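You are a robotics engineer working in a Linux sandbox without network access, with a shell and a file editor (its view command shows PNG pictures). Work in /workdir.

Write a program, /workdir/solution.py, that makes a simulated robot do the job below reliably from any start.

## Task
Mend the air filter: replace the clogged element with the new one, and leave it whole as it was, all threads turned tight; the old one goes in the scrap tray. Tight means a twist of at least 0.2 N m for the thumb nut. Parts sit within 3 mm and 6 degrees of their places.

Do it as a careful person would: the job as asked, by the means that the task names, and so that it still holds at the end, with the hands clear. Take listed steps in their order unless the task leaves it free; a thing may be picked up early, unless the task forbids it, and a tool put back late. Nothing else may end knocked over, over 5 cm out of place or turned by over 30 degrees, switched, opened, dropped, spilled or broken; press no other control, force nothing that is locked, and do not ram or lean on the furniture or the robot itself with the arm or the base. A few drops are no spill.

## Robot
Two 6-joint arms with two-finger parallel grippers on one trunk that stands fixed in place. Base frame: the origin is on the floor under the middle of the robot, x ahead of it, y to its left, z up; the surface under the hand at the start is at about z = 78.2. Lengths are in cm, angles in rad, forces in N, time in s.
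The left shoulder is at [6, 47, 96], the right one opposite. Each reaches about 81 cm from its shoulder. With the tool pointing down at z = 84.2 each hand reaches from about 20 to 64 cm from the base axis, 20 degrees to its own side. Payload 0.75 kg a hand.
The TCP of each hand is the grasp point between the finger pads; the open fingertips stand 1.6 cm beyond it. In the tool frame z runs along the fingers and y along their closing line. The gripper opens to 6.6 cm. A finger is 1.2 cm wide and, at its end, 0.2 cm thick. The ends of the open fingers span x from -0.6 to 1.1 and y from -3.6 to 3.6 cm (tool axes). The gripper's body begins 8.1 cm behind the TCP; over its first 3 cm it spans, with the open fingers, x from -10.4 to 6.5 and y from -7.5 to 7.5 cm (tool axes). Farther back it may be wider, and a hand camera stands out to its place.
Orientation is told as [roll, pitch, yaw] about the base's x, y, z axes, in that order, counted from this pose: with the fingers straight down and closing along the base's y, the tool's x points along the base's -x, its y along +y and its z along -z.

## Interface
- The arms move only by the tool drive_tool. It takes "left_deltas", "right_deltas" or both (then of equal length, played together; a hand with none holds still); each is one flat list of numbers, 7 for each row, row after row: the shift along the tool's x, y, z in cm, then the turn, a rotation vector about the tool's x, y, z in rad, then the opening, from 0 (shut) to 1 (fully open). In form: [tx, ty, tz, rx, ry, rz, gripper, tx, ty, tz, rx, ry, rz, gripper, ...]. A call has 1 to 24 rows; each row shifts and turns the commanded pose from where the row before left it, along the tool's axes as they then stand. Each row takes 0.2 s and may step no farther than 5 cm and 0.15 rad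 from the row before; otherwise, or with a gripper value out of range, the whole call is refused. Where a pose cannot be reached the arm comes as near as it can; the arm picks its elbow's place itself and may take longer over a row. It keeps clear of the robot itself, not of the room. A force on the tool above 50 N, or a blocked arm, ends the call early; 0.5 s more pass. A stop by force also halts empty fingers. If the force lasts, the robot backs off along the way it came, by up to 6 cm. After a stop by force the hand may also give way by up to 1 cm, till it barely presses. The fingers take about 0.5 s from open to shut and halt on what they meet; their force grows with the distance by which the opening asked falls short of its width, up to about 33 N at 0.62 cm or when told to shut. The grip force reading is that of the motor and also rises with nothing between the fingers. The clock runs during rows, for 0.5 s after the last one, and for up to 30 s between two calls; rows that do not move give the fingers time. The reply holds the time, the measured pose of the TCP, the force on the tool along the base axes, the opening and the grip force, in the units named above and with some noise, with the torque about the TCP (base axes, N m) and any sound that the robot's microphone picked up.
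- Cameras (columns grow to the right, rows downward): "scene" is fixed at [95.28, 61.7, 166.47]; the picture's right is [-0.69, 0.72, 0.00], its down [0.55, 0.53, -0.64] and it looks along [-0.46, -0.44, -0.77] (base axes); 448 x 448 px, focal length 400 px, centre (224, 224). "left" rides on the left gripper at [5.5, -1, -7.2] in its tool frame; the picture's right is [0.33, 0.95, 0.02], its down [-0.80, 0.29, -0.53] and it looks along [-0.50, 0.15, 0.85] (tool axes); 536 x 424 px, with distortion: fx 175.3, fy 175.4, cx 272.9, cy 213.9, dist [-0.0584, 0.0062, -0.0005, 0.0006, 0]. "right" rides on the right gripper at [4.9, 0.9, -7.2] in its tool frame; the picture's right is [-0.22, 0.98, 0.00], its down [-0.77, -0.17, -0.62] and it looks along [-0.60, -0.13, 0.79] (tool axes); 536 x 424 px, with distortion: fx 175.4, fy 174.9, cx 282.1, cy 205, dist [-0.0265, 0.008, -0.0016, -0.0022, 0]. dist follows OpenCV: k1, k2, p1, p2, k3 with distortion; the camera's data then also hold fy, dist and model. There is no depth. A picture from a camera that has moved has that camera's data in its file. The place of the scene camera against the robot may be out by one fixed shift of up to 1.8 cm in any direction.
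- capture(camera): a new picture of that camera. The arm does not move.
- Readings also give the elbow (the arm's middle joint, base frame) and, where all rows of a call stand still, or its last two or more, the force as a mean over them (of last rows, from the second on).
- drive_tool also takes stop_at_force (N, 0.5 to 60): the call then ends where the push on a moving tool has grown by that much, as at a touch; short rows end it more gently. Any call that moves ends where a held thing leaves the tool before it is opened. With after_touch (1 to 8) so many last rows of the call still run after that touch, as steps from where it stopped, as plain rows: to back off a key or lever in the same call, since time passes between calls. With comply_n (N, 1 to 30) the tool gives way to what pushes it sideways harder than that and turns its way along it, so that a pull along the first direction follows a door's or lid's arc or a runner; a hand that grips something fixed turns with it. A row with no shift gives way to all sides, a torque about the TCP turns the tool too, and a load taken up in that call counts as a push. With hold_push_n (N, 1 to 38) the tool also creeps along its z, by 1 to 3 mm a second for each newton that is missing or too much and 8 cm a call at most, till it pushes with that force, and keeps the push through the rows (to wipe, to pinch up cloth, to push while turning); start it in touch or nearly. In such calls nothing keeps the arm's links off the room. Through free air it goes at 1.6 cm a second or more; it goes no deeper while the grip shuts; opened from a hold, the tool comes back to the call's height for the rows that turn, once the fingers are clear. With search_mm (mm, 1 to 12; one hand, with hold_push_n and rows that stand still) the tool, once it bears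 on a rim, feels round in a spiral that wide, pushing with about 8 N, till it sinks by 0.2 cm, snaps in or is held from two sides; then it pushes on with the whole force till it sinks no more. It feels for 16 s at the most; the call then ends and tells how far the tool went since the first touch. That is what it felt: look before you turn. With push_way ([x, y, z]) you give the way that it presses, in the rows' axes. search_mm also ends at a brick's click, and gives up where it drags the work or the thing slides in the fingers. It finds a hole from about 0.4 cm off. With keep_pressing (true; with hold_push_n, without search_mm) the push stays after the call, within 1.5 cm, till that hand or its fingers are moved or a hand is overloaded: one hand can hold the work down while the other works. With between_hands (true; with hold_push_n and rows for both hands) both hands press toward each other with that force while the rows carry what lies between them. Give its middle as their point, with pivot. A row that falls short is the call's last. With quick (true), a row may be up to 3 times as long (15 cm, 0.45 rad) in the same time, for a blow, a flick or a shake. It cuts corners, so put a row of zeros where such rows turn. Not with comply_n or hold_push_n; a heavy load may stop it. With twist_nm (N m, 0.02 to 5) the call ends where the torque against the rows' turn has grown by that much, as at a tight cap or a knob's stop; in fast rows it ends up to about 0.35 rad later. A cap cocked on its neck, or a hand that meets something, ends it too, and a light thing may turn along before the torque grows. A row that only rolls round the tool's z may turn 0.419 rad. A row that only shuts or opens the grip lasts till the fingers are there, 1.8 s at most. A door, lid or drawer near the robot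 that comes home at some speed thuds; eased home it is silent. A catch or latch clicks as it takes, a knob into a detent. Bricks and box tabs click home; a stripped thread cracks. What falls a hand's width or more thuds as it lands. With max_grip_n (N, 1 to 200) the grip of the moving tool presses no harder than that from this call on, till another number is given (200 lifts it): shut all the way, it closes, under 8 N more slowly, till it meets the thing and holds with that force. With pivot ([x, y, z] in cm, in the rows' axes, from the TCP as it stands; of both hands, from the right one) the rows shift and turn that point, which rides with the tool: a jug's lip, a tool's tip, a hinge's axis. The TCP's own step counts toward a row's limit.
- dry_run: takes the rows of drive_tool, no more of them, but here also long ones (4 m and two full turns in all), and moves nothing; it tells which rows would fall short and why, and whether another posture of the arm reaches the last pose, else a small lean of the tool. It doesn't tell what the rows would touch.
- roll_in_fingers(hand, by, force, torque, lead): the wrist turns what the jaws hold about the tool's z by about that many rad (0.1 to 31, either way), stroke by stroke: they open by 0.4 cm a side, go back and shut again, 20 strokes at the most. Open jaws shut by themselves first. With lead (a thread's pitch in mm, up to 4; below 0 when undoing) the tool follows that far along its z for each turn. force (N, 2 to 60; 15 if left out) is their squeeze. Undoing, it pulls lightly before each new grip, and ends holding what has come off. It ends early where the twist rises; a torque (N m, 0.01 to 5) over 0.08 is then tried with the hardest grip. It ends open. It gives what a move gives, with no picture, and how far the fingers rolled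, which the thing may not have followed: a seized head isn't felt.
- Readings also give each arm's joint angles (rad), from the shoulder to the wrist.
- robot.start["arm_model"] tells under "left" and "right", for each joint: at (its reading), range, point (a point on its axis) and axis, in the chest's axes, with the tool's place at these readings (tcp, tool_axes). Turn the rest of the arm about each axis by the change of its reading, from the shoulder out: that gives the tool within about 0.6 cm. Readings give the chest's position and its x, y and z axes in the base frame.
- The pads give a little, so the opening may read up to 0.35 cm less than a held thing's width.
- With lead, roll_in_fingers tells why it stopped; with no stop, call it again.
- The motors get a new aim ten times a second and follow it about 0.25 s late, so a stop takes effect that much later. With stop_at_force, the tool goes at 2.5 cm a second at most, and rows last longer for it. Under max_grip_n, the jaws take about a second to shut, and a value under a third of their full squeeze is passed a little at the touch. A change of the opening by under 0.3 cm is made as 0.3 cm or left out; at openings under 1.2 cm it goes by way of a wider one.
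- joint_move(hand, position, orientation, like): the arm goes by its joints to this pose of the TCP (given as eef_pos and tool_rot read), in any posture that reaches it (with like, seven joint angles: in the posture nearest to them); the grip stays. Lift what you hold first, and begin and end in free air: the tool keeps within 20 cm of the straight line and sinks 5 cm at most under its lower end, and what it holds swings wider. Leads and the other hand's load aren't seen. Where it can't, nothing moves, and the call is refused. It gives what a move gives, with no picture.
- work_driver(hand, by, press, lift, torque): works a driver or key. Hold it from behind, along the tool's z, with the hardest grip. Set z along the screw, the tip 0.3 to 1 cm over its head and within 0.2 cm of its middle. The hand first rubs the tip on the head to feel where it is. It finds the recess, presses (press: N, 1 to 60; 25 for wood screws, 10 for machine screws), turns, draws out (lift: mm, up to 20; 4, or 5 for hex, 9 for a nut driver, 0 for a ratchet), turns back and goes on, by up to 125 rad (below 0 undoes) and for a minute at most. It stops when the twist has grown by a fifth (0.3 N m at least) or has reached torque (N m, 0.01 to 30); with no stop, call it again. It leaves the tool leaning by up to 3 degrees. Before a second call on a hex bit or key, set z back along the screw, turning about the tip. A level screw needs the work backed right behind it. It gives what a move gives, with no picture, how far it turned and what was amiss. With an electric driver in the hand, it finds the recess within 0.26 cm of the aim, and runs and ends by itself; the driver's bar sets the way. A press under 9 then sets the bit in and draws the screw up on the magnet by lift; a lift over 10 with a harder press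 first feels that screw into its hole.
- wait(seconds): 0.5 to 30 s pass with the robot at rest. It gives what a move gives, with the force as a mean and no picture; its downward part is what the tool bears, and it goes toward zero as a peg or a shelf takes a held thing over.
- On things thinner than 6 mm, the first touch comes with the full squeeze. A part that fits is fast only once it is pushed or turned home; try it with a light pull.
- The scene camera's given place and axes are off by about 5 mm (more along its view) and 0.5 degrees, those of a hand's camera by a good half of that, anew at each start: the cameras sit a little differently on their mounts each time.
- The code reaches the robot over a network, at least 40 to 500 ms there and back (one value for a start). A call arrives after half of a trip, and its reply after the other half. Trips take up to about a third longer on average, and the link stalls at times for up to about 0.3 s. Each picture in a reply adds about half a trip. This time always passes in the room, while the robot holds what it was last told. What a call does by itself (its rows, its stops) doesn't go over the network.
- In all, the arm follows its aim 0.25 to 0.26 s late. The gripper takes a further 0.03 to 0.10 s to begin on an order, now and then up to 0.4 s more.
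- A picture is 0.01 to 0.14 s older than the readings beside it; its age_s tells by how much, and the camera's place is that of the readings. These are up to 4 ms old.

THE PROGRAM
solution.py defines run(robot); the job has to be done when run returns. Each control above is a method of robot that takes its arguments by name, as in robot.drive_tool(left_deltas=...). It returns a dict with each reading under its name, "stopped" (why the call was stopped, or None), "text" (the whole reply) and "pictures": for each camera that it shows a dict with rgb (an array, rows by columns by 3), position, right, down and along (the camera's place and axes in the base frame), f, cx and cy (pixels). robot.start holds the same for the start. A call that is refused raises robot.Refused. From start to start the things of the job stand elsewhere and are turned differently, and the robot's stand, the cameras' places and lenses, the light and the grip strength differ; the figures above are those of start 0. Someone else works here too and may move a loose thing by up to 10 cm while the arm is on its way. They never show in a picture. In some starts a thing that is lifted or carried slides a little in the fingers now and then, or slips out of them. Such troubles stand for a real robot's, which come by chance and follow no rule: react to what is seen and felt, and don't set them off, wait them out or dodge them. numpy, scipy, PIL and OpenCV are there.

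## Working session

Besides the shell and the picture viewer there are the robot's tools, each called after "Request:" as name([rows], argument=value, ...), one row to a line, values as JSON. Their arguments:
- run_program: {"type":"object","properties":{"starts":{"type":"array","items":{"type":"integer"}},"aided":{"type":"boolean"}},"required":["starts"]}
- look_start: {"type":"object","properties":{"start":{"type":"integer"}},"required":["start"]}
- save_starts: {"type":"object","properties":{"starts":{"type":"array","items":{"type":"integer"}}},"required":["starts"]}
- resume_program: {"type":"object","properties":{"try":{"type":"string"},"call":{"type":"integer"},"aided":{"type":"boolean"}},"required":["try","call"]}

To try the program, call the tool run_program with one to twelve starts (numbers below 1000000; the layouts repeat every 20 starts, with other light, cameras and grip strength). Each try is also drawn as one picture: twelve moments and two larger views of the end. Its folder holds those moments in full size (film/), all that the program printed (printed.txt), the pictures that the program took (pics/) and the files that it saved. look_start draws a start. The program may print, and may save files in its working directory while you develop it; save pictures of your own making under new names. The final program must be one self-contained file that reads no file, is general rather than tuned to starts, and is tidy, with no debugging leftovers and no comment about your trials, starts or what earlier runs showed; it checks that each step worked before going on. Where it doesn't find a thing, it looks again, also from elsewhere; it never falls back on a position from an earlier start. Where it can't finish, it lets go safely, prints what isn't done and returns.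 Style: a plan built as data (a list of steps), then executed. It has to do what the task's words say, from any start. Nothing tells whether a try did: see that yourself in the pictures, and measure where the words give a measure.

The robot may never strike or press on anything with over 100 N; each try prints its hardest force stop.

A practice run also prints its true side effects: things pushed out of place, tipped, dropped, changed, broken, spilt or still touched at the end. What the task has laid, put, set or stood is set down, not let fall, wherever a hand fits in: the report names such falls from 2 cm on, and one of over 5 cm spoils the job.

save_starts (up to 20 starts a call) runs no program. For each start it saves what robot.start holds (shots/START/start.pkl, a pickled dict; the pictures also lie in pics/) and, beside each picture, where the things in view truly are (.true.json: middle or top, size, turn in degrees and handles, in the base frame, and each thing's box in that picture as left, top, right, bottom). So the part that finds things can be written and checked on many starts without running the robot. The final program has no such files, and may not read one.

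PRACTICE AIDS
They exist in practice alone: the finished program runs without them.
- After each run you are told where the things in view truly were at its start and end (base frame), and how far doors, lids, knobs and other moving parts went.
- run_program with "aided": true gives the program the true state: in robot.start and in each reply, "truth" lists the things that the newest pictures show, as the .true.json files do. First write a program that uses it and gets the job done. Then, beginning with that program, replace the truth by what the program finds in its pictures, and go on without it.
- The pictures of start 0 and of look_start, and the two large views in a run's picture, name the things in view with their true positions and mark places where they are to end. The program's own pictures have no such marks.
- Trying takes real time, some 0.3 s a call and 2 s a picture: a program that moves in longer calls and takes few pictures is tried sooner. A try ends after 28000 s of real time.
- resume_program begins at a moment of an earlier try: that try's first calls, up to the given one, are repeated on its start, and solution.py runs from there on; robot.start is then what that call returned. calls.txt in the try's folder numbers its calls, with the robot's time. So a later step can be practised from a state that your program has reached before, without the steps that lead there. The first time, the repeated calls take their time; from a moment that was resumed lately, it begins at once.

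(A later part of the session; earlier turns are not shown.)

```bash
cd /workdir && cat src/i_hand.py src/c_arm.py
```

```text
# ---------------------------------------------------------------- handling

SURVEY = [  # x, y toward the arm's side, z, lean and spin of the poses that map the bench
    (33, 22, 106, 0.25, 0.3), (44, 14, 106, 0.3, -0.9), (49, 10, 100, 0.5, 0.0),
    (44, 2, 101, 0.45, 1.0), (38, -4, 101, 0.4, -0.5), (33, 4, 101, 0.0, 1.9),
    (34, 10, 100, 0.0, 0.4), (34, 10, 100, 0.0, -1.6), (27, 14, 101, -0.35, 0.0)]
REST = (26, 38, 110)
CARRYING_GRIP = 14
GUARD = dict(speed=2.5, stop_at_force=25)


class Handler:
    """Looks at parts, and takes and puts them, with one arm at work and the other at rest."""

    def __init__(self, robot):
        self.robot = robot
        self.arms = [Arm(robot, 'left'), Arm(robot, 'right')]
        self.arm = self.scene = self.planner = None
        self.held = self.grip = None

    # moving
    @staticmethod
    def rest_pose(arm):
        point = np.multiply(REST, [1, arm.side, 1])
        return pose(point, hand_axes(arm.heading_to(point), 0.2))

    def use(self, arm):
        if self.arm not in (arm, None):
            self.travel(self.rest_pose(self.arm))
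        self.arm = arm

    def travel(self, goal):
        load = ([self.held], self.held.rims(self.grip)) if self.held else ()
        for tool in self.planner.route(self.arm, goal, *load):
            self.check(self.arm.swing_to(tool))

    def check(self, stopped):
        """After a move: the load is still there, and nothing was in the way."""
        part = self.held
        if part:
            part.pose = self.arm.pose @ self.grip
            if self.arm.opening < part.hold[0]:
                self.held = None
                self.scene.let_fall(part)
                raise Failure(f'the {part.name} slipped out of the fingers')
        if stopped:
            raise Failure(f'the {self.arm.name} arm stopped: {stopped}')

    # looking
    def tour(self):
        """Pictures of the whole bench."""
        views = []
        self.use(None)
        for arm in self.arms:
            arm.swing_to(self.rest_pose(arm))
        for arm in self.arms:
            for x, y, z, lean, spin in SURVEY:
                point = (x, arm.side * y, z)
                tool = pose(point, hand_axes(arm.heading_to(point), lean, -arm.side * spin))
                if np.isfinite(arm.strain(tool)):
                    arm.swing_to(tool)
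                    arm.set_grip(FULL_OPENING)
                    views.append(arm.photo())
            arm.swing_to(self.rest_pose(arm))
        return views

    def look(self, point, distance, spins=(-1.2, 1.2)):
        """Pictures of a point from several sides."""
        plans = {arm: [self.planner.viewpoint(arm, point, distance, spin, self.held) for spin in spins]
                 for arm in ([self.arm] if self.held else self.arms)}
        self.use(min(plans, key=lambda arm: np.mean([min(cost, 9) for cost, _ in plans[arm]]) - 2 * (arm is self.arm)))
        views = []
        for cost, tool in plans[self.arm][::1 if self.arm.joints[5] < 0 else -1]:
            if np.isfinite(cost):
                self.travel(tool)
                self.check(self.arm.set_grip(0 if self.held else FULL_OPENING))
                views.append(self.arm.photo())
                if self.held:
                    views[-1].mask(self.held.rims(self.held.pose))
        return views

    def inspect(self, part, any_way_up=False):
        """Look closely at where a part is thought to be; tells whether it is there."""
        top = self.scene.base if self.scene.on_stud(part) else part
        point = np.r_[part.middle[:2], top.rims(top.pose)[:, 2].max()]
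        return self.scene.refit(part, self.look(point, 5), any_way_up)

    def find(self, part):
        """Look for a part where it was, then round about, then all over the bench."""
        scene = self.scene
        last = None if part.pose is None else part.middle
        if last is not None and self.inspect(part):
            return
        mounted = scene.on_stud(part)
        for wide in (False, True, True):
            if wide or last is None:
                views = self.tour()
            else:
                views = self.look(np.r_[last[:2], scene.bench.height], 19, (-2.3, -0.8, 0.8, 2.3))
            if mounted and scene.search_filter(views) and part.pose is not None and self.inspect(part):
                return
            if part is not scene.base:
                for part.pose in scene.candidates(part, views, last):
                    if self.inspect(part, part.squat):
                        return
                part.pose = None
        raise DeadEnd(f'the {part.name} is nowhere to be seen')

    def watch_load(self):
        """See how the load sits in the fingers; glass is turned to show against other backgrounds."""
        part, arm, views = self.held, self.arm, []
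        spin = arm.joints_for(arm.aim)[5]
        for back in (0.7, 0.35, 0) if part.glassy else (0,):
            if part.glassy:
                self.check(arm.roll_to(spin - np.copysign(back, spin), 1.0))
            views.append(arm.photo())
        tool = arm.pose
        for view in views:
            view.pose = views[-1].pose
        part.pose = tool @ self.grip
        found = self.scene.refit_held(part, views, tool)
        if found is not None:
            note('regrip', inverse(part.pose) @ found)  #DEV
            part.pose, self.grip = found, inverse(tool) @ found
        return views[-1]

    # taking
    def shut_on(self, part, force):
        self.check(self.arm.set_grip(0, max_grip_n=force))
        if not -0.8 < self.arm.opening - 2 * part.hold[0] < 0.5:
            raise Failure(f'the fingers missed the {part.name}')

    def approach(self, part, tool, rise):
        """Bring the open fingers round a part, making sure on the way that it is still there."""
        arm, before = self.arm, part.middle
        self.travel(shifted(tool, rise * UP))
        self.check(arm.set_grip(self.planner.opening_for(part)))
        if not self.scene.refit(part, [arm.photo()]):
            raise Failure(f'the {part.name} is not where it was')
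        tool = shifted(tool, part.middle - before)
        arm.steer(PINCH, apply(tool, PINCH), 0.2)
        self.check(arm.descend(tool[2, 3], **GUARD))
        arm.steer(PINCH, apply(tool, PINCH), 0.1)

    def take(self, part, tool):
        arm, rise = self.arm, self.planner.rise(part, self.scene.on_stud(part))
        self.approach(part, tool, rise)
        self.shut_on(part, CARRYING_GRIP)
        self.scene.refit(part, [arm.photo()])
        if part.reversible and part.pose[:3, 2] @ (apply(tool, PINCH) - part.middle) < 0:
            part.pose = part.flipped(part.pose)
        self.held, self.grip = part, inverse(arm.pose) @ part.pose
        self.check(arm.move_by(rise * UP, speed=4))
        self.watch_load()

    # putting
    def release(self, rise):
        part, arm = self.held, self.arm
        self.check(arm.relax())
        self.held = None
        self.check(arm.set_grip(max(self.planner.opening_for(part), arm.opening + 1)))
        self.check(arm.move_by(rise * UP, speed=6))

    def tool_for(self, at):
        """The nearest pose of the tool that gives the load this place and axis."""
        tool = self.arm.pose
        axes = turn_onto((tool @ self.grip)[:3, 2], at[:3, 2]) @ tool[:3, :3]
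        return pose(at[:3, 3] - axes @ self.grip[:3, 3], axes)

    def lower(self, level, gates=(), axis=None):
        """Lower the load till it rests on something; returns how far that is above the level.

        The steps are short at the gates, and a look shows that it has passed them rather than
        swung in the fingers.  With an axis, each step centres its bore on that.
        """
        part, arm = self.held, self.arm
        lows = [np.inf] * 3 + [part.lowest]
        while (lows[-1] > level - 0.15 and lows[-2] > level + 0.12
               and lows[-4] - lows[-1] > 0.12 and arm.pose[2, 3] - arm.aim[2, 3] < 1.5):
            ahead = [gate for gate in gates if gate < lows[-1] + 0.3]
            step = np.clip(lows[-1] - max([level] + ahead) - 0.9, 0.3, 2.5)
            bore = part.bores[0, 1] * UP * bool(ahead)
            miss = np.zeros(3) if axis is None else axis - apply(part.pose, bore)
            self.check(arm.follow([shifted(arm.swayed(apply(self.grip, bore), 0.6 * miss), -step * UP)], **GUARD))
            if ahead and ahead[0] > part.lowest + 0.3 and not part.glassy:
                self.watch_load()
                if part.tilt > 0.2:
                    break
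            lows.append(part.lowest)
            note('step', pose(miss * [1, 1, 0] + (lows[-1] - level) * UP), arm.reading[arm.name + '_ft_force'][2])  #DEV
        return lows[-1] - level

    def set_down(self, tool):
        """Stand the load where it would be with the tool in this pose."""
        part, rise, at = self.held, self.planner.rise(self.held, False), tool @ self.grip
        self.travel(shifted(tool, rise * UP))
        self.watch_load()
        self.check(self.arm.reach(self.tool_for(shifted(at, UP)), **GUARD))
        short = self.lower(part.rims(at)[:, 2].min())
        note('down', part.pose, short)  #DEV
        self.release(rise)

    def thread_on(self, tool):
        """Lower the load over the stud, lifting it and trying a little aside where it catches."""
        part, arm, scene = self.held, self.arm, self.scene
        rise, foot = self.planner.rise(part, True), scene.on_axis(0)
        self.travel(shifted(tool, rise * UP))
        if not scene.refit_filter([self.watch_load()]):
            self.find(scene.base)
            self.travel(shifted(tool, scene.on_axis(rise) - foot))
            self.watch_load()
        height = part.rest + rise
        for count in range(6):
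            self.check(arm.reach(self.tool_for(pose(scene.on_axis(height))), **GUARD))
            aside = 0.06 * np.sqrt(count) * rot_z(2.4 * count)[:, 0]
            short = self.lower(foot[2] + part.rest, foot[2] + part.gates, scene.on_axis(0) + aside)
            note(part.name, part.pose, short, 'seated %d' % count)  #DEV
            if short < 0.2:
                return self.release(rise)
            height = part.rest + short + 1.3
            self.check(arm.relax() or arm.move_by(1.5 * UP, speed=4))
            scene.refit_filter([arm.photo() if part.glassy else self.watch_load()])
        raise Failure(f'the {part.name} does not go over the stud')
# ---------------------------------------------------------------- arms

FULL_OPENING = 6.6
TIP = 1.6                                   # fingertips beyond the TCP
PINCH = np.array([0.0, 0.0, 1.0])           # where the pads bear, in tool axes
UPPER_ARM = np.array([6.0, 0.0, 30.0])      # shoulder to elbow with the shoulder at zero
FOREARM, HAND = 30.0, 19.97
FLANGE = np.array([[0, 0, 1.0], [0, 1, 0], [-1, 0, 0]])
STICTION = np.array([0.003, 0.012, 0.007, 0.001, 0.001, 0.005])   # lag of each joint
STIFFNESS = 27500.0                         # of shoulder, elbow and wrist, N cm per rad
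MAX_SPIN = 2.98
LEAST_ELBOW = 0.36                          # a little short of the straight arm


class Arm:
    """One arm, with its calibration and the pose that it was last told to take."""

    def __init__(self, robot, name):
        self.robot, self.name = robot, name
        self.side = 1 if name == 'left' else -1
        self.signs = np.array([-self.side, 1, 1, -self.side, 1, -self.side])
        self.shoulder = np.add(robot.start['arm_model'][name]['point'][1],
                               np.round(robot.start['chest position'], 1))
        self.offsets, self.shift, self.flex = np.zeros(6), np.zeros(3), np.zeros(2)
        self.reading = robot.start
        self.told_mount = inverse(self.read_pose) @ View(robot.start['pictures'][name]).told
        self.mount = self.told_mount.copy()
        self.ways = np.zeros(6)             # -1 to 1: how each joint last moved
        self.press = 0.0
        self.command = self.command_for(self.joints)
        self.grip = 1.0
        self.aim = self.pose

    # kinematics as the motors see them
    def chain(self, q):
        """Elbow, wrist and tool pose for these joint angles."""
        waist = rot_z(q[0])
        fore = waist @ rot_y(q[1] + q[2] - np.pi / 2)
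        axes = fore @ rot_x(q[3]) @ rot_y(q[4]) @ rot_x(q[5]) @ FLANGE
        elbow = self.shoulder + waist @ rot_y(q[1]) @ UPPER_ARM
        wrist = elbow + FOREARM * fore[:, 0]
        return elbow, wrist, pose(wrist + HAND * axes[:, 2], axes)

    def forward(self, q):
        return self.chain(q)[2]

    def solve(self, tool):
        wrist = tool[:3, 3] - HAND * tool[:3, 2] - self.shoulder
        span, upper = norm(wrist), norm(UPPER_ARM)
        heading, rise = np.arctan2(wrist[1], wrist[0]), np.arcsin(wrist[2] / span)
        above = np.arccos(np.clip((upper ** 2 + span ** 2 - FOREARM ** 2) / (2 * upper * span), -1, 1))
        below = np.arccos(np.clip((FOREARM ** 2 + span ** 2 - upper ** 2) / (2 * FOREARM * span), -1, 1))
        shoulder = np.arctan2(UPPER_ARM[2], UPPER_ARM[0]) - rise - above
        m = (rot_z(heading) @ rot_y(below - rise)).T @ tool[:3, :3] @ FLANGE.T
        return np.array([heading, shoulder, np.pi / 2 - shoulder - rise + below,
                         np.arctan2(m[1, 0], -m[2, 0]), np.arccos(np.clip(m[0, 0], -1, 1)),
                         np.arctan2(m[0, 1], m[0, 2])])

    @staticmethod
    def levers(q):
        """How hard gravity pulls on shoulder and elbow, about 1 at full stretch."""
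        fore = np.sin(q[1] + q[2]) + 0.3 * np.sin(q[1] + q[2] + q[4])
        return np.array([0.5 * (np.sin(q[1] + 0.2) + fore), fore])

    def sag(self, q):
        return np.r_[0, self.levers(q) * [0.026, 0.009], 0, 0.001, 0]

    # calibrated kinematics
    def joint_errors(self, q):
        return self.offsets + np.r_[0, self.flex * self.levers(q), 0, 0, 0]

    def corrected(self, read, q):
        """Where the tool truly is when the motors read this pose and these angles."""
        true = shifted(self.forward(q + self.joint_errors(q)), self.shift)
        return true @ inverse(self.forward(q)) @ read

    def joints_for(self, tool):
        q = self.solve(shifted(tool, -self.shift))
        return q - self.joint_errors(q)

    def strain(self, tool):
        """0 for an easy pose, growing toward the joints' limits, infinite beyond them."""
        q = self.joints_for(tool)
        if not (LEAST_ELBOW < q[2] < 2.6 and -0.8 < q[1] < 1.19 and abs(q[3]) < 1.9
                and 0.3 < q[4] < 2.15 and abs(q[5]) < MAX_SPIN):
            return np.inf
        return 2 * max(0, 0.85 - q[2]) + 2 * max(0, 0.6 - q[4])

    # readings
    @property
    def read_pose(self):
        axes = Rotation.from_euler('xyz', self.reading[self.name + '_tool_rot']).as_matrix()
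        return pose(self.reading[self.name + '_eef_pos'], axes @ FINGERS_DOWN)

    @property
    def joints(self):
        return self.signs * np.delete(self.reading[self.name + '_joint angles'], 2)

    @property
    def pose(self):
        return self.corrected(self.read_pose, self.joints)

    @property
    def opening(self):
        return self.reading[self.name + '_gripper_width']

    @property
    def twist(self):
        """Torque that works against a positive roll of the tool."""
        return -float(np.dot(self.reading[self.name + '_moment'], self.read_pose[:3, 2]))

    def heading_to(self, point):
        return float(np.arctan2(point[1] - self.shoulder[1], point[0] - self.shoulder[0]))

    def photo(self):
        view = View(self.robot.capture(camera=self.name)['pictures'][self.name])
        view.arm, view.joints, view.opening = self, self.joints, self.opening
        view.tool = self.read_pose
        self.place_view(view)
        return view

    def place_view(self, view):
        tool = self.corrected(view.told @ inverse(self.told_mount), view.joints)
        view.pose, view.clear = tool @ self.mount, np.ones_like(view.clear)
        for piece, side in itertools.product(FINGER, (1, -1)):
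            view.mask(apply(tool, (piece + [0, view.opening / 2, 0]) * [1, side, 1]))

    # motion
    def command_for(self, q):
        """What to tell the soft arm so that it comes to these angles and presses as wanted."""
        elbow, wrist, tool = self.chain(q)
        levers = (tool[:3, 3] - [self.shoulder, elbow, wrist]) @ rot_z(q[0])[:, 0]
        give = np.insert(levers, [0, 2, 3], 0) * self.press / STIFFNESS
        return self.forward(q - self.sag(q) + self.ways * STICTION + give)

    def swing_to(self, tool):
        """Move through free air by the joints; this also fixes the commanded pose."""
        q = self.joints_for(tool)
        self.ways, self.press = np.clip(4 * (q - self.joints) / STICTION, -1, 1), 0.0
        command = self.command_for(q)
        angles = Rotation.from_matrix(command[:3, :3] @ FINGERS_DOWN).as_euler('xyz')
        try:
            self.reading = self.robot.joint_move(
                hand=self.name, position=command[:3, 3].tolist(), orientation=angles.tolist(),
                like=np.insert(self.signs * q, 2, 0).tolist())
        except self.robot.Refused:
            between = np.linspace(self.joints_for(self.aim), q, 13)[1:]
            return self.follow([self.corrected(self.forward(each), each) for each in between])
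        self.command, self.aim = command, tool
        return self.stop()

    def stop(self):
        """Why the last call ended early, or None; the arm then holds the pose it got to."""
        reason = self.reading['stopped']
        if reason:
            self.command, self.aim = self.read_pose, self.pose
        elif 'out of reach' in self.reading['text']:
            self.command, self.aim, reason = self.command_for(self.joints), self.pose, 'out of reach'
        return reason

    def follow(self, waypoints, speed=12.0, rate=0.6, press=0.0, rest=1, **options):
        """Drive through true poses; returns why the robot stopped early, or None."""
        self.press = press
        if press:
            self.ways[1:3] = 1
        before, commands = self.joints_for(self.aim), []
        for goal in waypoints:
            way = gap(self.aim, goal)
            count = int(max(1, np.ceil(5 * max(norm(way[:3]) / speed, norm(way[3:]) / rate))))
            for k in range(count):
                q = self.joints_for(blend(self.aim, goal, (k + 1) / count))
                self.ways = np.clip(self.ways + 4 * (q - before) / STICTION, -1, 1)
                commands.append(self.command_for(q))
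                before = q
            self.aim = goal
        rows = []
        for command in commands:
            start, way = self.command, gap(self.command, command)
            count = int(max(norm(way[:3]) / 4.8, norm(way[3:]) / 0.146)) + 1
            for k in range(count):
                step = inverse(self.command) @ blend(start, command, (k + 1) / count)
                rows.append(self.row(step[:3, 3], turn_vector(step[:3, :3])))
        return self.send(rows + [self.row()] * rest, **options)

    def row(self, shift=(0, 0, 0), swing=(0, 0, 0)):
        """One row for drive_tool, rounded as the robot takes it."""
        shift, swing = np.round(shift, 2), np.round(swing, 3)
        self.command = self.command @ pose(shift, turn(swing))
        return np.r_[shift, swing, round(self.grip, 3)]

    def send(self, rows, **options):
        for batch in np.array_split(rows, (len(rows) + 23) // 24):
            self.reading = self.robot.drive_tool(**{self.name + '_deltas': batch.ravel().tolist()}, **options)
            if self.stop():
                break
        return self.stop()

    def move_by(self, shift, **options):
        return self.follow([shifted(self.aim, shift)], **options)

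    def roll_to(self, spin, rate=2.0, **options):
        """Turn the last joint alone."""
        angle = spin - self.joints_for(self.aim)[5]
        count = int(5 * abs(angle) / rate) + 1
        self.aim = self.aim @ pose(axes=rot_z(angle))
        rows = [self.row(swing=(0, 0, angle / count)) for _ in range(count)]
        return self.send(rows + [self.row()], **options)

    def set_grip(self, opening, **options):
        self.grip = float(np.clip(opening / FULL_OPENING, 0, 1))
        return self.send([self.row()], **options)

    def reach(self, tool, **options):
        """Move on by as much as the hand is read to be short of this pose."""
        return self.follow([nudged(self.aim, gap(self.pose, tool))], **options)

    def descend(self, height, **options):
        """Come to a height from above, in ever shorter steps, since the joints stick and slip."""
        for _ in range(10):
            above = self.pose[2, 3] - height
            if -0.25 < above < 0.17:
                return None
            if self.pose[2, 3] - self.aim[2, 3] > 1.8:
                break
            stopped = self.move_by((0.2 - above if above < 0 else -max(above - 0.6, 0.7 * above)) * UP, **options)
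            if stopped:
                return stopped
        return 'it does not get to the height'

    def relax(self):
        """Stop pressing on anything, without moving."""
        self.aim, self.ways = self.pose, np.zeros(6)
        return self.follow([self.aim])

    def swayed(self, point, by):
        """The aim with a point of the tool moved sideways by the wrist, which sticks least."""
        lever = self.pose[:3, :3] @ (point + HAND * UP)
        swing = np.cross(UP, by) / lever[2]
        return nudged(self.aim, np.r_[np.cross(swing, HAND * self.aim[:3, 2]), swing])

    def steer(self, point, target, within):
        """Bring a point of the tool over the target."""
        for _ in range(4):
            miss = (target - apply(self.pose, point)) * [1, 1, 0]
            if norm(miss) < within:
                return
            self.follow([shifted(self.aim, miss) if norm(miss) > 0.45 else self.swayed(point, miss)])
```

```bash
cd /workdir && cat src/a_geom.py src/b_view.py src/d_bench.py
```

```text
"""Replace the clogged element of an air filter with two soft, imprecise arms.

The hand cameras first map the bench top, which calibrates both arms.  The parts are
then located by fitting their outlines, and the steps of PLAN are carried out and checked
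one by one.  Lengths are in cm, angles in rad; poses are 4 x 4 matrices in the base frame.
"""
import copy
import functools
import itertools

import cv2
import numpy as np
from scipy.optimize import least_squares
from scipy.spatial.transform import Rotation

UP = np.array([0.0, 0.0, 1.0])


class Failure(Exception):
    """Something did not work, but may when tried again."""


class DeadEnd(Exception):
    """The job can't go on."""


def first(items):
    return items[0]


# ---------------------------------------------------------------- geometry

def unit(v):
    return v / (np.linalg.norm(v, axis=-1, keepdims=True) + 1e-12)


def norm(v):
    return np.linalg.norm(v, axis=-1)


def angle_between(a, b):
    return float(np.arccos(np.clip(a @ b, -1, 1)))


def rot_x(a):
    c, s = np.cos(a), np.sin(a)
    return np.array([[1, 0, 0], [0, c, -s], [0, s, c]])


def rot_y(a):
    c, s = np.cos(a), np.sin(a)
    return np.array([[c, 0, s], [0, 1, 0], [-s, 0, c]])


def rot_z(a):
    c, s = np.cos(a), np.sin(a)
    return np.array([[c, -s, 0], [s, c, 0], [0, 0, 1]])


def circle(count):
    a = np.linspace(0, 2 * np.pi, count, endpoint=False)
    return np.c_[np.cos(a), np.sin(a), np.zeros(count)]


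def turn(vector):
    return cv2.Rodrigues(np.array(vector, float))[0]


def turn_vector(matrix):
    return Rotation.from_matrix(matrix).as_rotvec()


def turn_onto(a, b):
    """The shortest turn that takes the direction a to the direction b."""
    across = np.cross(a, b)
    if norm(across) < 1e-9:
        across = np.cross(a, [0.6, 0.8, 0.0])
    return turn(unit(across) * angle_between(a, b))


def pose(position=(0, 0, 0), axes=np.eye(3)):
    matrix = np.eye(4)
    matrix[:3, :3], matrix[:3, 3] = axes, position
    return matrix


def inverse(p):
    return pose(-p[:3, :3].T @ p[:3, 3], p[:3, :3].T)


def apply(p, points):
    return np.asarray(points, float) @ p[:3, :3].T + p[:3, 3]


def shifted(p, by):
    return pose(p[:3, 3] + by, p[:3, :3])


def blend(a, b, share):
    swing = turn_vector(a[:3, :3].T @ b[:3, :3])
    return pose(a[:3, 3] + share * (b[:3, 3] - a[:3, 3]), a[:3, :3] @ turn(share * swing))


def gap(a, b):
    """Shift and turn (base axes) that lead from pose a to pose b."""
    return np.r_[b[:3, 3] - a[:3, 3], turn_vector(b[:3, :3] @ a[:3, :3].T)]


def nudged(p, by):
    return pose(p[:3, 3] + by[:3], turn(by[3:]) @ p[:3, :3])


FINGERS_DOWN = np.diag([-1.0, 1.0, -1.0])


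def hand_axes(heading, lean=0.0, spin=0.0):
    """Fingers down, leaning toward the heading, and spun about their own direction."""
    return rot_z(heading) @ rot_y(-lean) @ FINGERS_DOWN @ rot_z(spin)


# ---------------------------------------------------------------- pictures

# Convex pieces of one finger in tool axes, with y counted outward from its pad.
FINGER = [np.array(piece) for piece in (
    [(-0.6, 0.15, 1.75), (0.7, 0.0, 1.75), (0.7, 0.25, 1.75), (2.3, 0.45, -3.95), (2.3, 2.1, -3.95),
     (-1.85, 0.4, -4.45), (-1.85, 2.0, -4.45)],
    [(2.4, 0.3, -4.2), (2.85, 0.2, -4.7), (2.85, 2.35, -4.7), (2.4, 2.35, -4.2), (3.1, 2.3, -5.6),
     (2.3, 0.4, -8.1), (2.3, 2.8, -8.1), (-1.2, 0.4, -8.1), (-1.2, 2.8, -8.1), (-1.85, 0.4, -4.45)])]


class View:
    """A picture with its camera; a hand's view also knows its arm's state."""

    def __init__(self, picture):
        self.rgb = np.ascontiguousarray(picture['rgb'])
        self.image = cv2.GaussianBlur(self.rgb.astype(np.float32), (0, 0), 0.6)
        self.focal = np.array([picture['f'], picture.get('fy', picture['f'])])
        self.centre = np.array([picture['cx'], picture['cy']]) - 0.5
        self.lens = np.array(picture.get('dist', np.zeros(5)), float)[:4]
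        axes = np.array([picture['right'], picture['down'], picture['along']]).T
        self.told = pose(picture['position'], Rotation.from_matrix(axes).as_matrix())
        self.pose = self.told.copy()
        self.clear = np.ones(self.rgb.shape[:2], np.uint8)
        self.arm = self.joints = self.tool = self.opening = None

    @property
    def eye(self):
        return self.pose[:3, 3]

    def contrast(self):
        """Per pixel, the doubled direction of the colour gradient, of length up to one."""
        dx, dy = (cv2.Sobel(self.image, cv2.CV_32F, *order) / 8 for order in ((1, 0), (0, 1)))
        xx, xy, yy = (dx * dx).sum(2), (dx * dy).sum(2), (dy * dy).sum(2)
        faint = (3 + 0.04 * self.image.mean(2)) ** 2
        return np.dstack([xx - yy, 2 * xy]) * (self.clear / (xx + yy + faint))[..., None]

    def directions(self, points):
        return unit(apply(inverse(self.pose), points))

    def pixels_of(self, local):
        depth = np.maximum(local[..., 2], np.hypot(local[..., 0], local[..., 1]) / 5 + 1e-6)
        x, y = local[..., 0] / depth, local[..., 1] / depth
        k1, k2, p1, p2 = self.lens
        r = np.minimum(x * x + y * y, 4.5)
        swell = 1 + k1 * r + k2 * r * r
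        bent = np.stack([x * swell + 2 * p1 * x * y + p2 * (r + 2 * x * x),
                         y * swell + p1 * (r + 2 * y * y) + 2 * p2 * x * y], -1)
        return np.where(local[..., 2:] > 0, bent * self.focal + self.centre, -1e3)

    def project(self, points):
        return self.pixels_of(apply(inverse(self.pose), points))

    def sees(self, pixels):
        return sample(self.clear, pixels, cv2.INTER_NEAREST) > 0

    def mask(self, corners):
        """Leave out what the convex body with these corners covers."""
        shares = np.linspace(0, 1, 6)[:, None, None, None]
        points = (corners[:, None] * shares + corners[None] * (1 - shares)).reshape(-1, 3)
        local = apply(inverse(self.pose), points)
        outline = self.pixels_of(local[local[:, 2] > 0.05]).round().astype(np.int32)
        covered = np.zeros_like(self.clear)
        covered[[0, -1]] = covered[:, [0, -1]] = 1
        if len(outline):
            cv2.fillConvexPoly(covered, cv2.convexHull(outline), 1)
        self.clear = self.clear * (1 - cv2.dilate(covered, disc(3)))

    def without(self, bodies):
        """A copy of the view with these convex bodies left out."""
        rest = copy.copy(self)
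        for corners in bodies:
            rest.mask(corners)
        rest.contrast = self.contrast * rest.clear[..., None]
        return rest


def disc(radius):
    size = 2 * int(round(radius)) + 1
    return cv2.getStructuringElement(cv2.MORPH_ELLIPSE, (size, size))


def sample(image, pixels, mode=cv2.INTER_LINEAR):
    """The image's values at an array of pixels of any shape; zero outside."""
    count = pixels.size // 2
    grid = np.zeros((count // 1024 + 1, 1024, 2), np.float32)
    grid.reshape(-1, 2)[:count] = pixels.reshape(-1, 2)
    values = cv2.remap(image, grid, None, mode).reshape((-1,) + image.shape[2:])
    return values[:count].reshape(pixels.shape[:-1] + image.shape[2:])


# ---------------------------------------------------------------- the bench top

CELL = 0.125
MAP_CORNER = np.array([18.0, -56.0])
MAP_SHAPE = (896, 496)
ROUGH_BENCH_HEIGHT = 78.2


class Bench:
    """A map of the bench top, whose pattern tells where pictures were truly taken."""

    def __init__(self):
        self.height = ROUGH_BENCH_HEIGHT
        self.cells = np.stack(np.meshgrid(np.arange(MAP_SHAPE[1]), np.arange(MAP_SHAPE[0])), -1)
        self.tones = np.zeros(MAP_SHAPE + (3,), np.float32)
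        self.bare = np.zeros(MAP_SHAPE, bool)

    def points(self, cells, above=0.0):
        flat = MAP_CORNER + CELL * np.asarray(cells, float)
        return np.concatenate([flat, np.full_like(flat[..., :1], self.height + above)], -1)

    @staticmethod
    def cells_of(points):
        return (np.asarray(points)[..., :2] - MAP_CORNER) / CELL

    def from_above(self, view):
        """The view's colours laid onto the map, and the cells that it covers."""
        reach = 1.5 * (view.eye[2] - self.height) + 2
        near = norm(self.cells - self.cells_of(view.eye)) < reach / CELL
        pixels = np.full(MAP_SHAPE + (2,), -9, np.float32)
        pixels[near] = view.project(self.points(self.cells[near]))
        clear = cv2.erode(view.clear, disc(4))
        return (cv2.remap(view.image, pixels, None, cv2.INTER_LINEAR),
                cv2.remap(clear, pixels, None, cv2.INTER_NEAREST))

    def texture(self, view):
        colours, covered = self.from_above(view)
        weight = covered.astype(np.float32)

        def smooth(values, width):
            return (cv2.GaussianBlur(values * weight, (0, 0), width)
                    / (cv2.GaussianBlur(weight, (0, 0), width) + 1e-4))

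        grey = np.log(colours.mean(2) + 10)
        detail = smooth(grey, 0.9) - smooth(grey, 5)
        detail /= np.sqrt(smooth(detail ** 2, 8) + 0.015 ** 2)
        return np.clip(128 + 45 * detail * weight, 0, 255).astype(np.uint8), cv2.erode(covered, disc(7))

    @staticmethod
    def track(source, target, cells, levels):
        if cells is None or len(cells) == 0:
            return np.zeros((0, 2)), np.zeros((0, 2))
        found, ok, error = cv2.calcOpticalFlowPyrLK(source, target, cells, None, winSize=(19, 19), maxLevel=levels)
        good = (ok.ravel() > 0) & (error.ravel() < 20)
        return cells[good, 0], found[good, 0]

    def survey(self, views, arms):
        """Match the views with each other, calibrate the arms by them and draw the map."""
        def sights(i, j, a, b):
            return i, j, views[i].directions(self.points(a)), views[j].directions(self.points(b))

        features = [cv2.SIFT_create(700).detectAndCompute(*self.texture(view)) for view in views]
        pairs = []
        for i, j in itertools.combinations(range(len(views)), 2):
            if min(len(features[i][0]), len(features[j][0])) < 16:
                continue
            matches = [a for a, b in cv2.BFMatcher().knnMatch(features[i][1], features[j][1], k=2)
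                       if a.distance < 0.75 * b.distance]
            if len(matches) < 16:
                continue
            a = np.array([features[i][0][m.queryIdx].pt for m in matches])
            b = np.array([features[j][0][m.trainIdx].pt for m in matches])
            flat = (cv2.findHomography(a, b, cv2.RANSAC, 2.0)[1].ravel() > 0) & (norm(a - b) < 10 / CELL)
            if flat.sum() > 15:
                pairs.append(sights(i, j, a[flat], b[flat]))
        if len(pairs) < 2 * len(views):
            raise Failure('the bench shows too little pattern to calibrate the arms')
        self.adjust(views, pairs, 0.15)
        textures = [self.texture(view) for view in views]
        fine = []
        for i, j, _, _ in pairs:
            corners = cv2.goodFeaturesToTrack(textures[i][0], 250, 0.05, 10, blockSize=9,
                                              mask=textures[i][1] * textures[j][1])
            fine.append(sights(i, j, *self.track(textures[i][0], textures[j][0], corners, 1)))
        self.adjust(views, fine, 0.04)
        linked = [views[k] for k in sorted({k for pair in pairs for k in pair[:2]})]
        self.calibrate(linked, arms)
        for view in views:
            matched = view.pose
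            view.arm.place_view(view)
            if view in linked and norm(gap(matched, view.pose)[:3]) < 0.3:
                view.pose = matched
        self.draw(views)

    def adjust(self, views, pairs, noise):
        """Shift and turn the cameras until matched sights meet on the bench top."""
        count = len(views)
        first = np.array([view.eye for view in views])
        heights = np.tile([0, 0, 1.0, 0, 0, 0], count)
        for stage in range(9):
            drift = np.c_[[view.eye for view in views] - first, np.zeros((count, 3))].ravel()
            normal = np.eye(6 * count) + 1e6 * np.outer(heights, heights)
            slope = normal @ drift
            for i, j, *sights in pairs:
                spots, derivatives = [], []
                for view, local, sign in zip((views[i], views[j]), sights, (1, -1)):
                    rays = local @ view.pose[:3, :3].T
                    rays *= (self.height - view.eye[2]) / rays[:, 2:]
                    slide = np.zeros((len(rays), 2, 3))
                    slide[:, :, :2], slide[:, :, 2] = np.eye(2), -rays[:, :2] / rays[:, 2:]
                    spots.append((view.eye + rays)[:, :2])
                    derivatives += [sign * slide, sign * np.cross(rays[:, None], slide)]
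                miss = spots[0] - spots[1]
                weight = 1 / noise / (1 + (norm(miss) / (noise * (1 + 20 * 0.4 ** stage))) ** 2)
                rows = (np.concatenate(derivatives, 2) * weight[:, None, None]).reshape(-1, 12)
                index = np.r_[6 * i:6 * i + 6, 6 * j:6 * j + 6]
                normal[np.ix_(index, index)] += rows.T @ rows
                slope[index] += rows.T @ (miss * weight[:, None]).ravel()
            for view, step in zip(views, -np.linalg.solve(normal, slope).reshape(count, 6)):
                view.pose = nudged(view.pose, step)

    def calibrate(self, views, arms):
        """Fit joint offsets and camera mounts, and tie the map to the base frame."""
        spread = np.r_[np.tile(np.repeat([0.05, 1.5, 0.3, 0.006, 0.015], [6, 3, 3, 3, 2]), 2), 3, 3, 3, 0.1, 0.1]
        middle = np.array([40.0, 0.0, self.height])
        matched = [view.pose for view in views]
        reads = [view.told @ inverse(view.arm.told_mount) for view in views]

        def misses(x, weights):
            values = x * spread
            for arm, v in zip(arms, values[:34].reshape(2, 17)):
                arm.offsets, arm.shift, arm.flex = v[:6], v[6:9], v[15:]
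                arm.mount = nudged(arm.told_mount, v[9:15])
            swivel, out = rot_z(values[37]), []
            for view, camera, read in zip(views, matched, reads):
                view.pose = pose(middle + values[34:37] + (1 + values[38]) * swivel @ (camera[:3, 3] - middle),
                                 swivel @ camera[:3, :3])
                tool = view.arm.corrected(read, view.joints)
                out.append(np.r_[gap(view.pose, tool @ view.arm.mount) / np.repeat([0.02, 0.0006], 3),
                                 (tool[:3, 3] - read[:3, 3]) / 1.0])
            return np.r_[(np.array(out) * weights[:, None]).ravel(), x]

        x, weights = np.zeros(len(spread)), np.ones(len(views))
        for _ in range(3):
            x = least_squares(misses, x, args=(weights,), method='lm', max_nfev=400).x
            errors = norm(misses(x, np.ones(len(views)))[:-len(x)].reshape(-1, 9)[:, :6])
            weights = 1 / np.hypot(1, errors / (2 * np.median(errors) + 1)) ** 2
        if np.median(errors) > 12:
            raise Failure('the arms could not be calibrated')
        self.height += x[36] * spread[36]
        self.errors = errors  #DEV

    def draw(self, views):
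        """The map: its colours, and where the views agree on a bare, flat top."""
        textures = [self.texture(view) for view in views]
        details = [(image.astype(np.int16) - 128) * covered for image, covered in textures]
        covers = [covered for _, covered in textures]
        weights = np.array(covers, np.float32)
        for _ in range(3):
            total, agreeing = sum(detail * weight for detail, weight in zip(details, weights)), 0
            for detail, weight, covered in zip(details, weights, covers):
                agreement = likeness(detail.astype(np.float32), total - detail * weight, 4) * covered
                weight[:] = np.clip(agreement, 0.05, 1) ** 4 * covered
                agreeing += agreement > 0.75
        self.bare = (agreeing >= 3) & (agreeing >= 0.4 * sum(covers))
        for weight, covered in zip(weights, covers):
            weight += 0.1 * covered
        weights = weights[..., None]
        for _ in range(4):
            tones = sum(self.tones_in(view)[0] * w for view, w in zip(views, weights)) / (weights.sum(0) + 1e-9)
            self.tones = tones - np.median(tones[self.bare], 0)

    def tones_in(self, view):
        """The view on the map as red-green, green-blue and lightness, freed of its colour cast."""
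        colours, covered = self.from_above(view)
        red, green, blue = np.log(colours + 8).transpose(2, 0, 1)
        tones = np.dstack([red - green, green - blue, (red + green + blue) / 3])
        common = self.bare & (covered > 0)
        if common.any():
            tones -= np.median((tones - self.tones)[common], 0)
        return tones, covered.astype(np.float32)

    def votes(self, views, measure, above):
        """Per cell, the mean measure of what the views show that far above the bench."""
        total = np.zeros(MAP_SHAPE + (2,), np.float32)
        for view in views:
            tones, covered = self.tones_in(view)
            shrink = 1 - above / (view.eye[2] - self.height)
            total += cv2.warpAffine(np.dstack([measure(tones) * covered, covered]),
                                    np.c_[shrink * np.eye(2), (1 - shrink) * self.cells_of(view.eye)],
                                    MAP_SHAPE[::-1])
        return total[..., 0] / (total[..., 1] + 0.5)

    def changed(self, tones):
        """A measure of how much a view differs from the map."""
        return np.clip(norm(cv2.GaussianBlur(tones - self.tones, (0, 0), 1.0)) / 0.25 - 0.3, 0, 1)


def likeness(a, b, width):
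    """Local correlation of two patterns that vary about zero."""
    def smooth(values):
        return cv2.GaussianBlur(values, (0, 0), width)
    return smooth(a * b) / np.sqrt(smooth(a * a) * smooth(b * b) + 1e-12)
```

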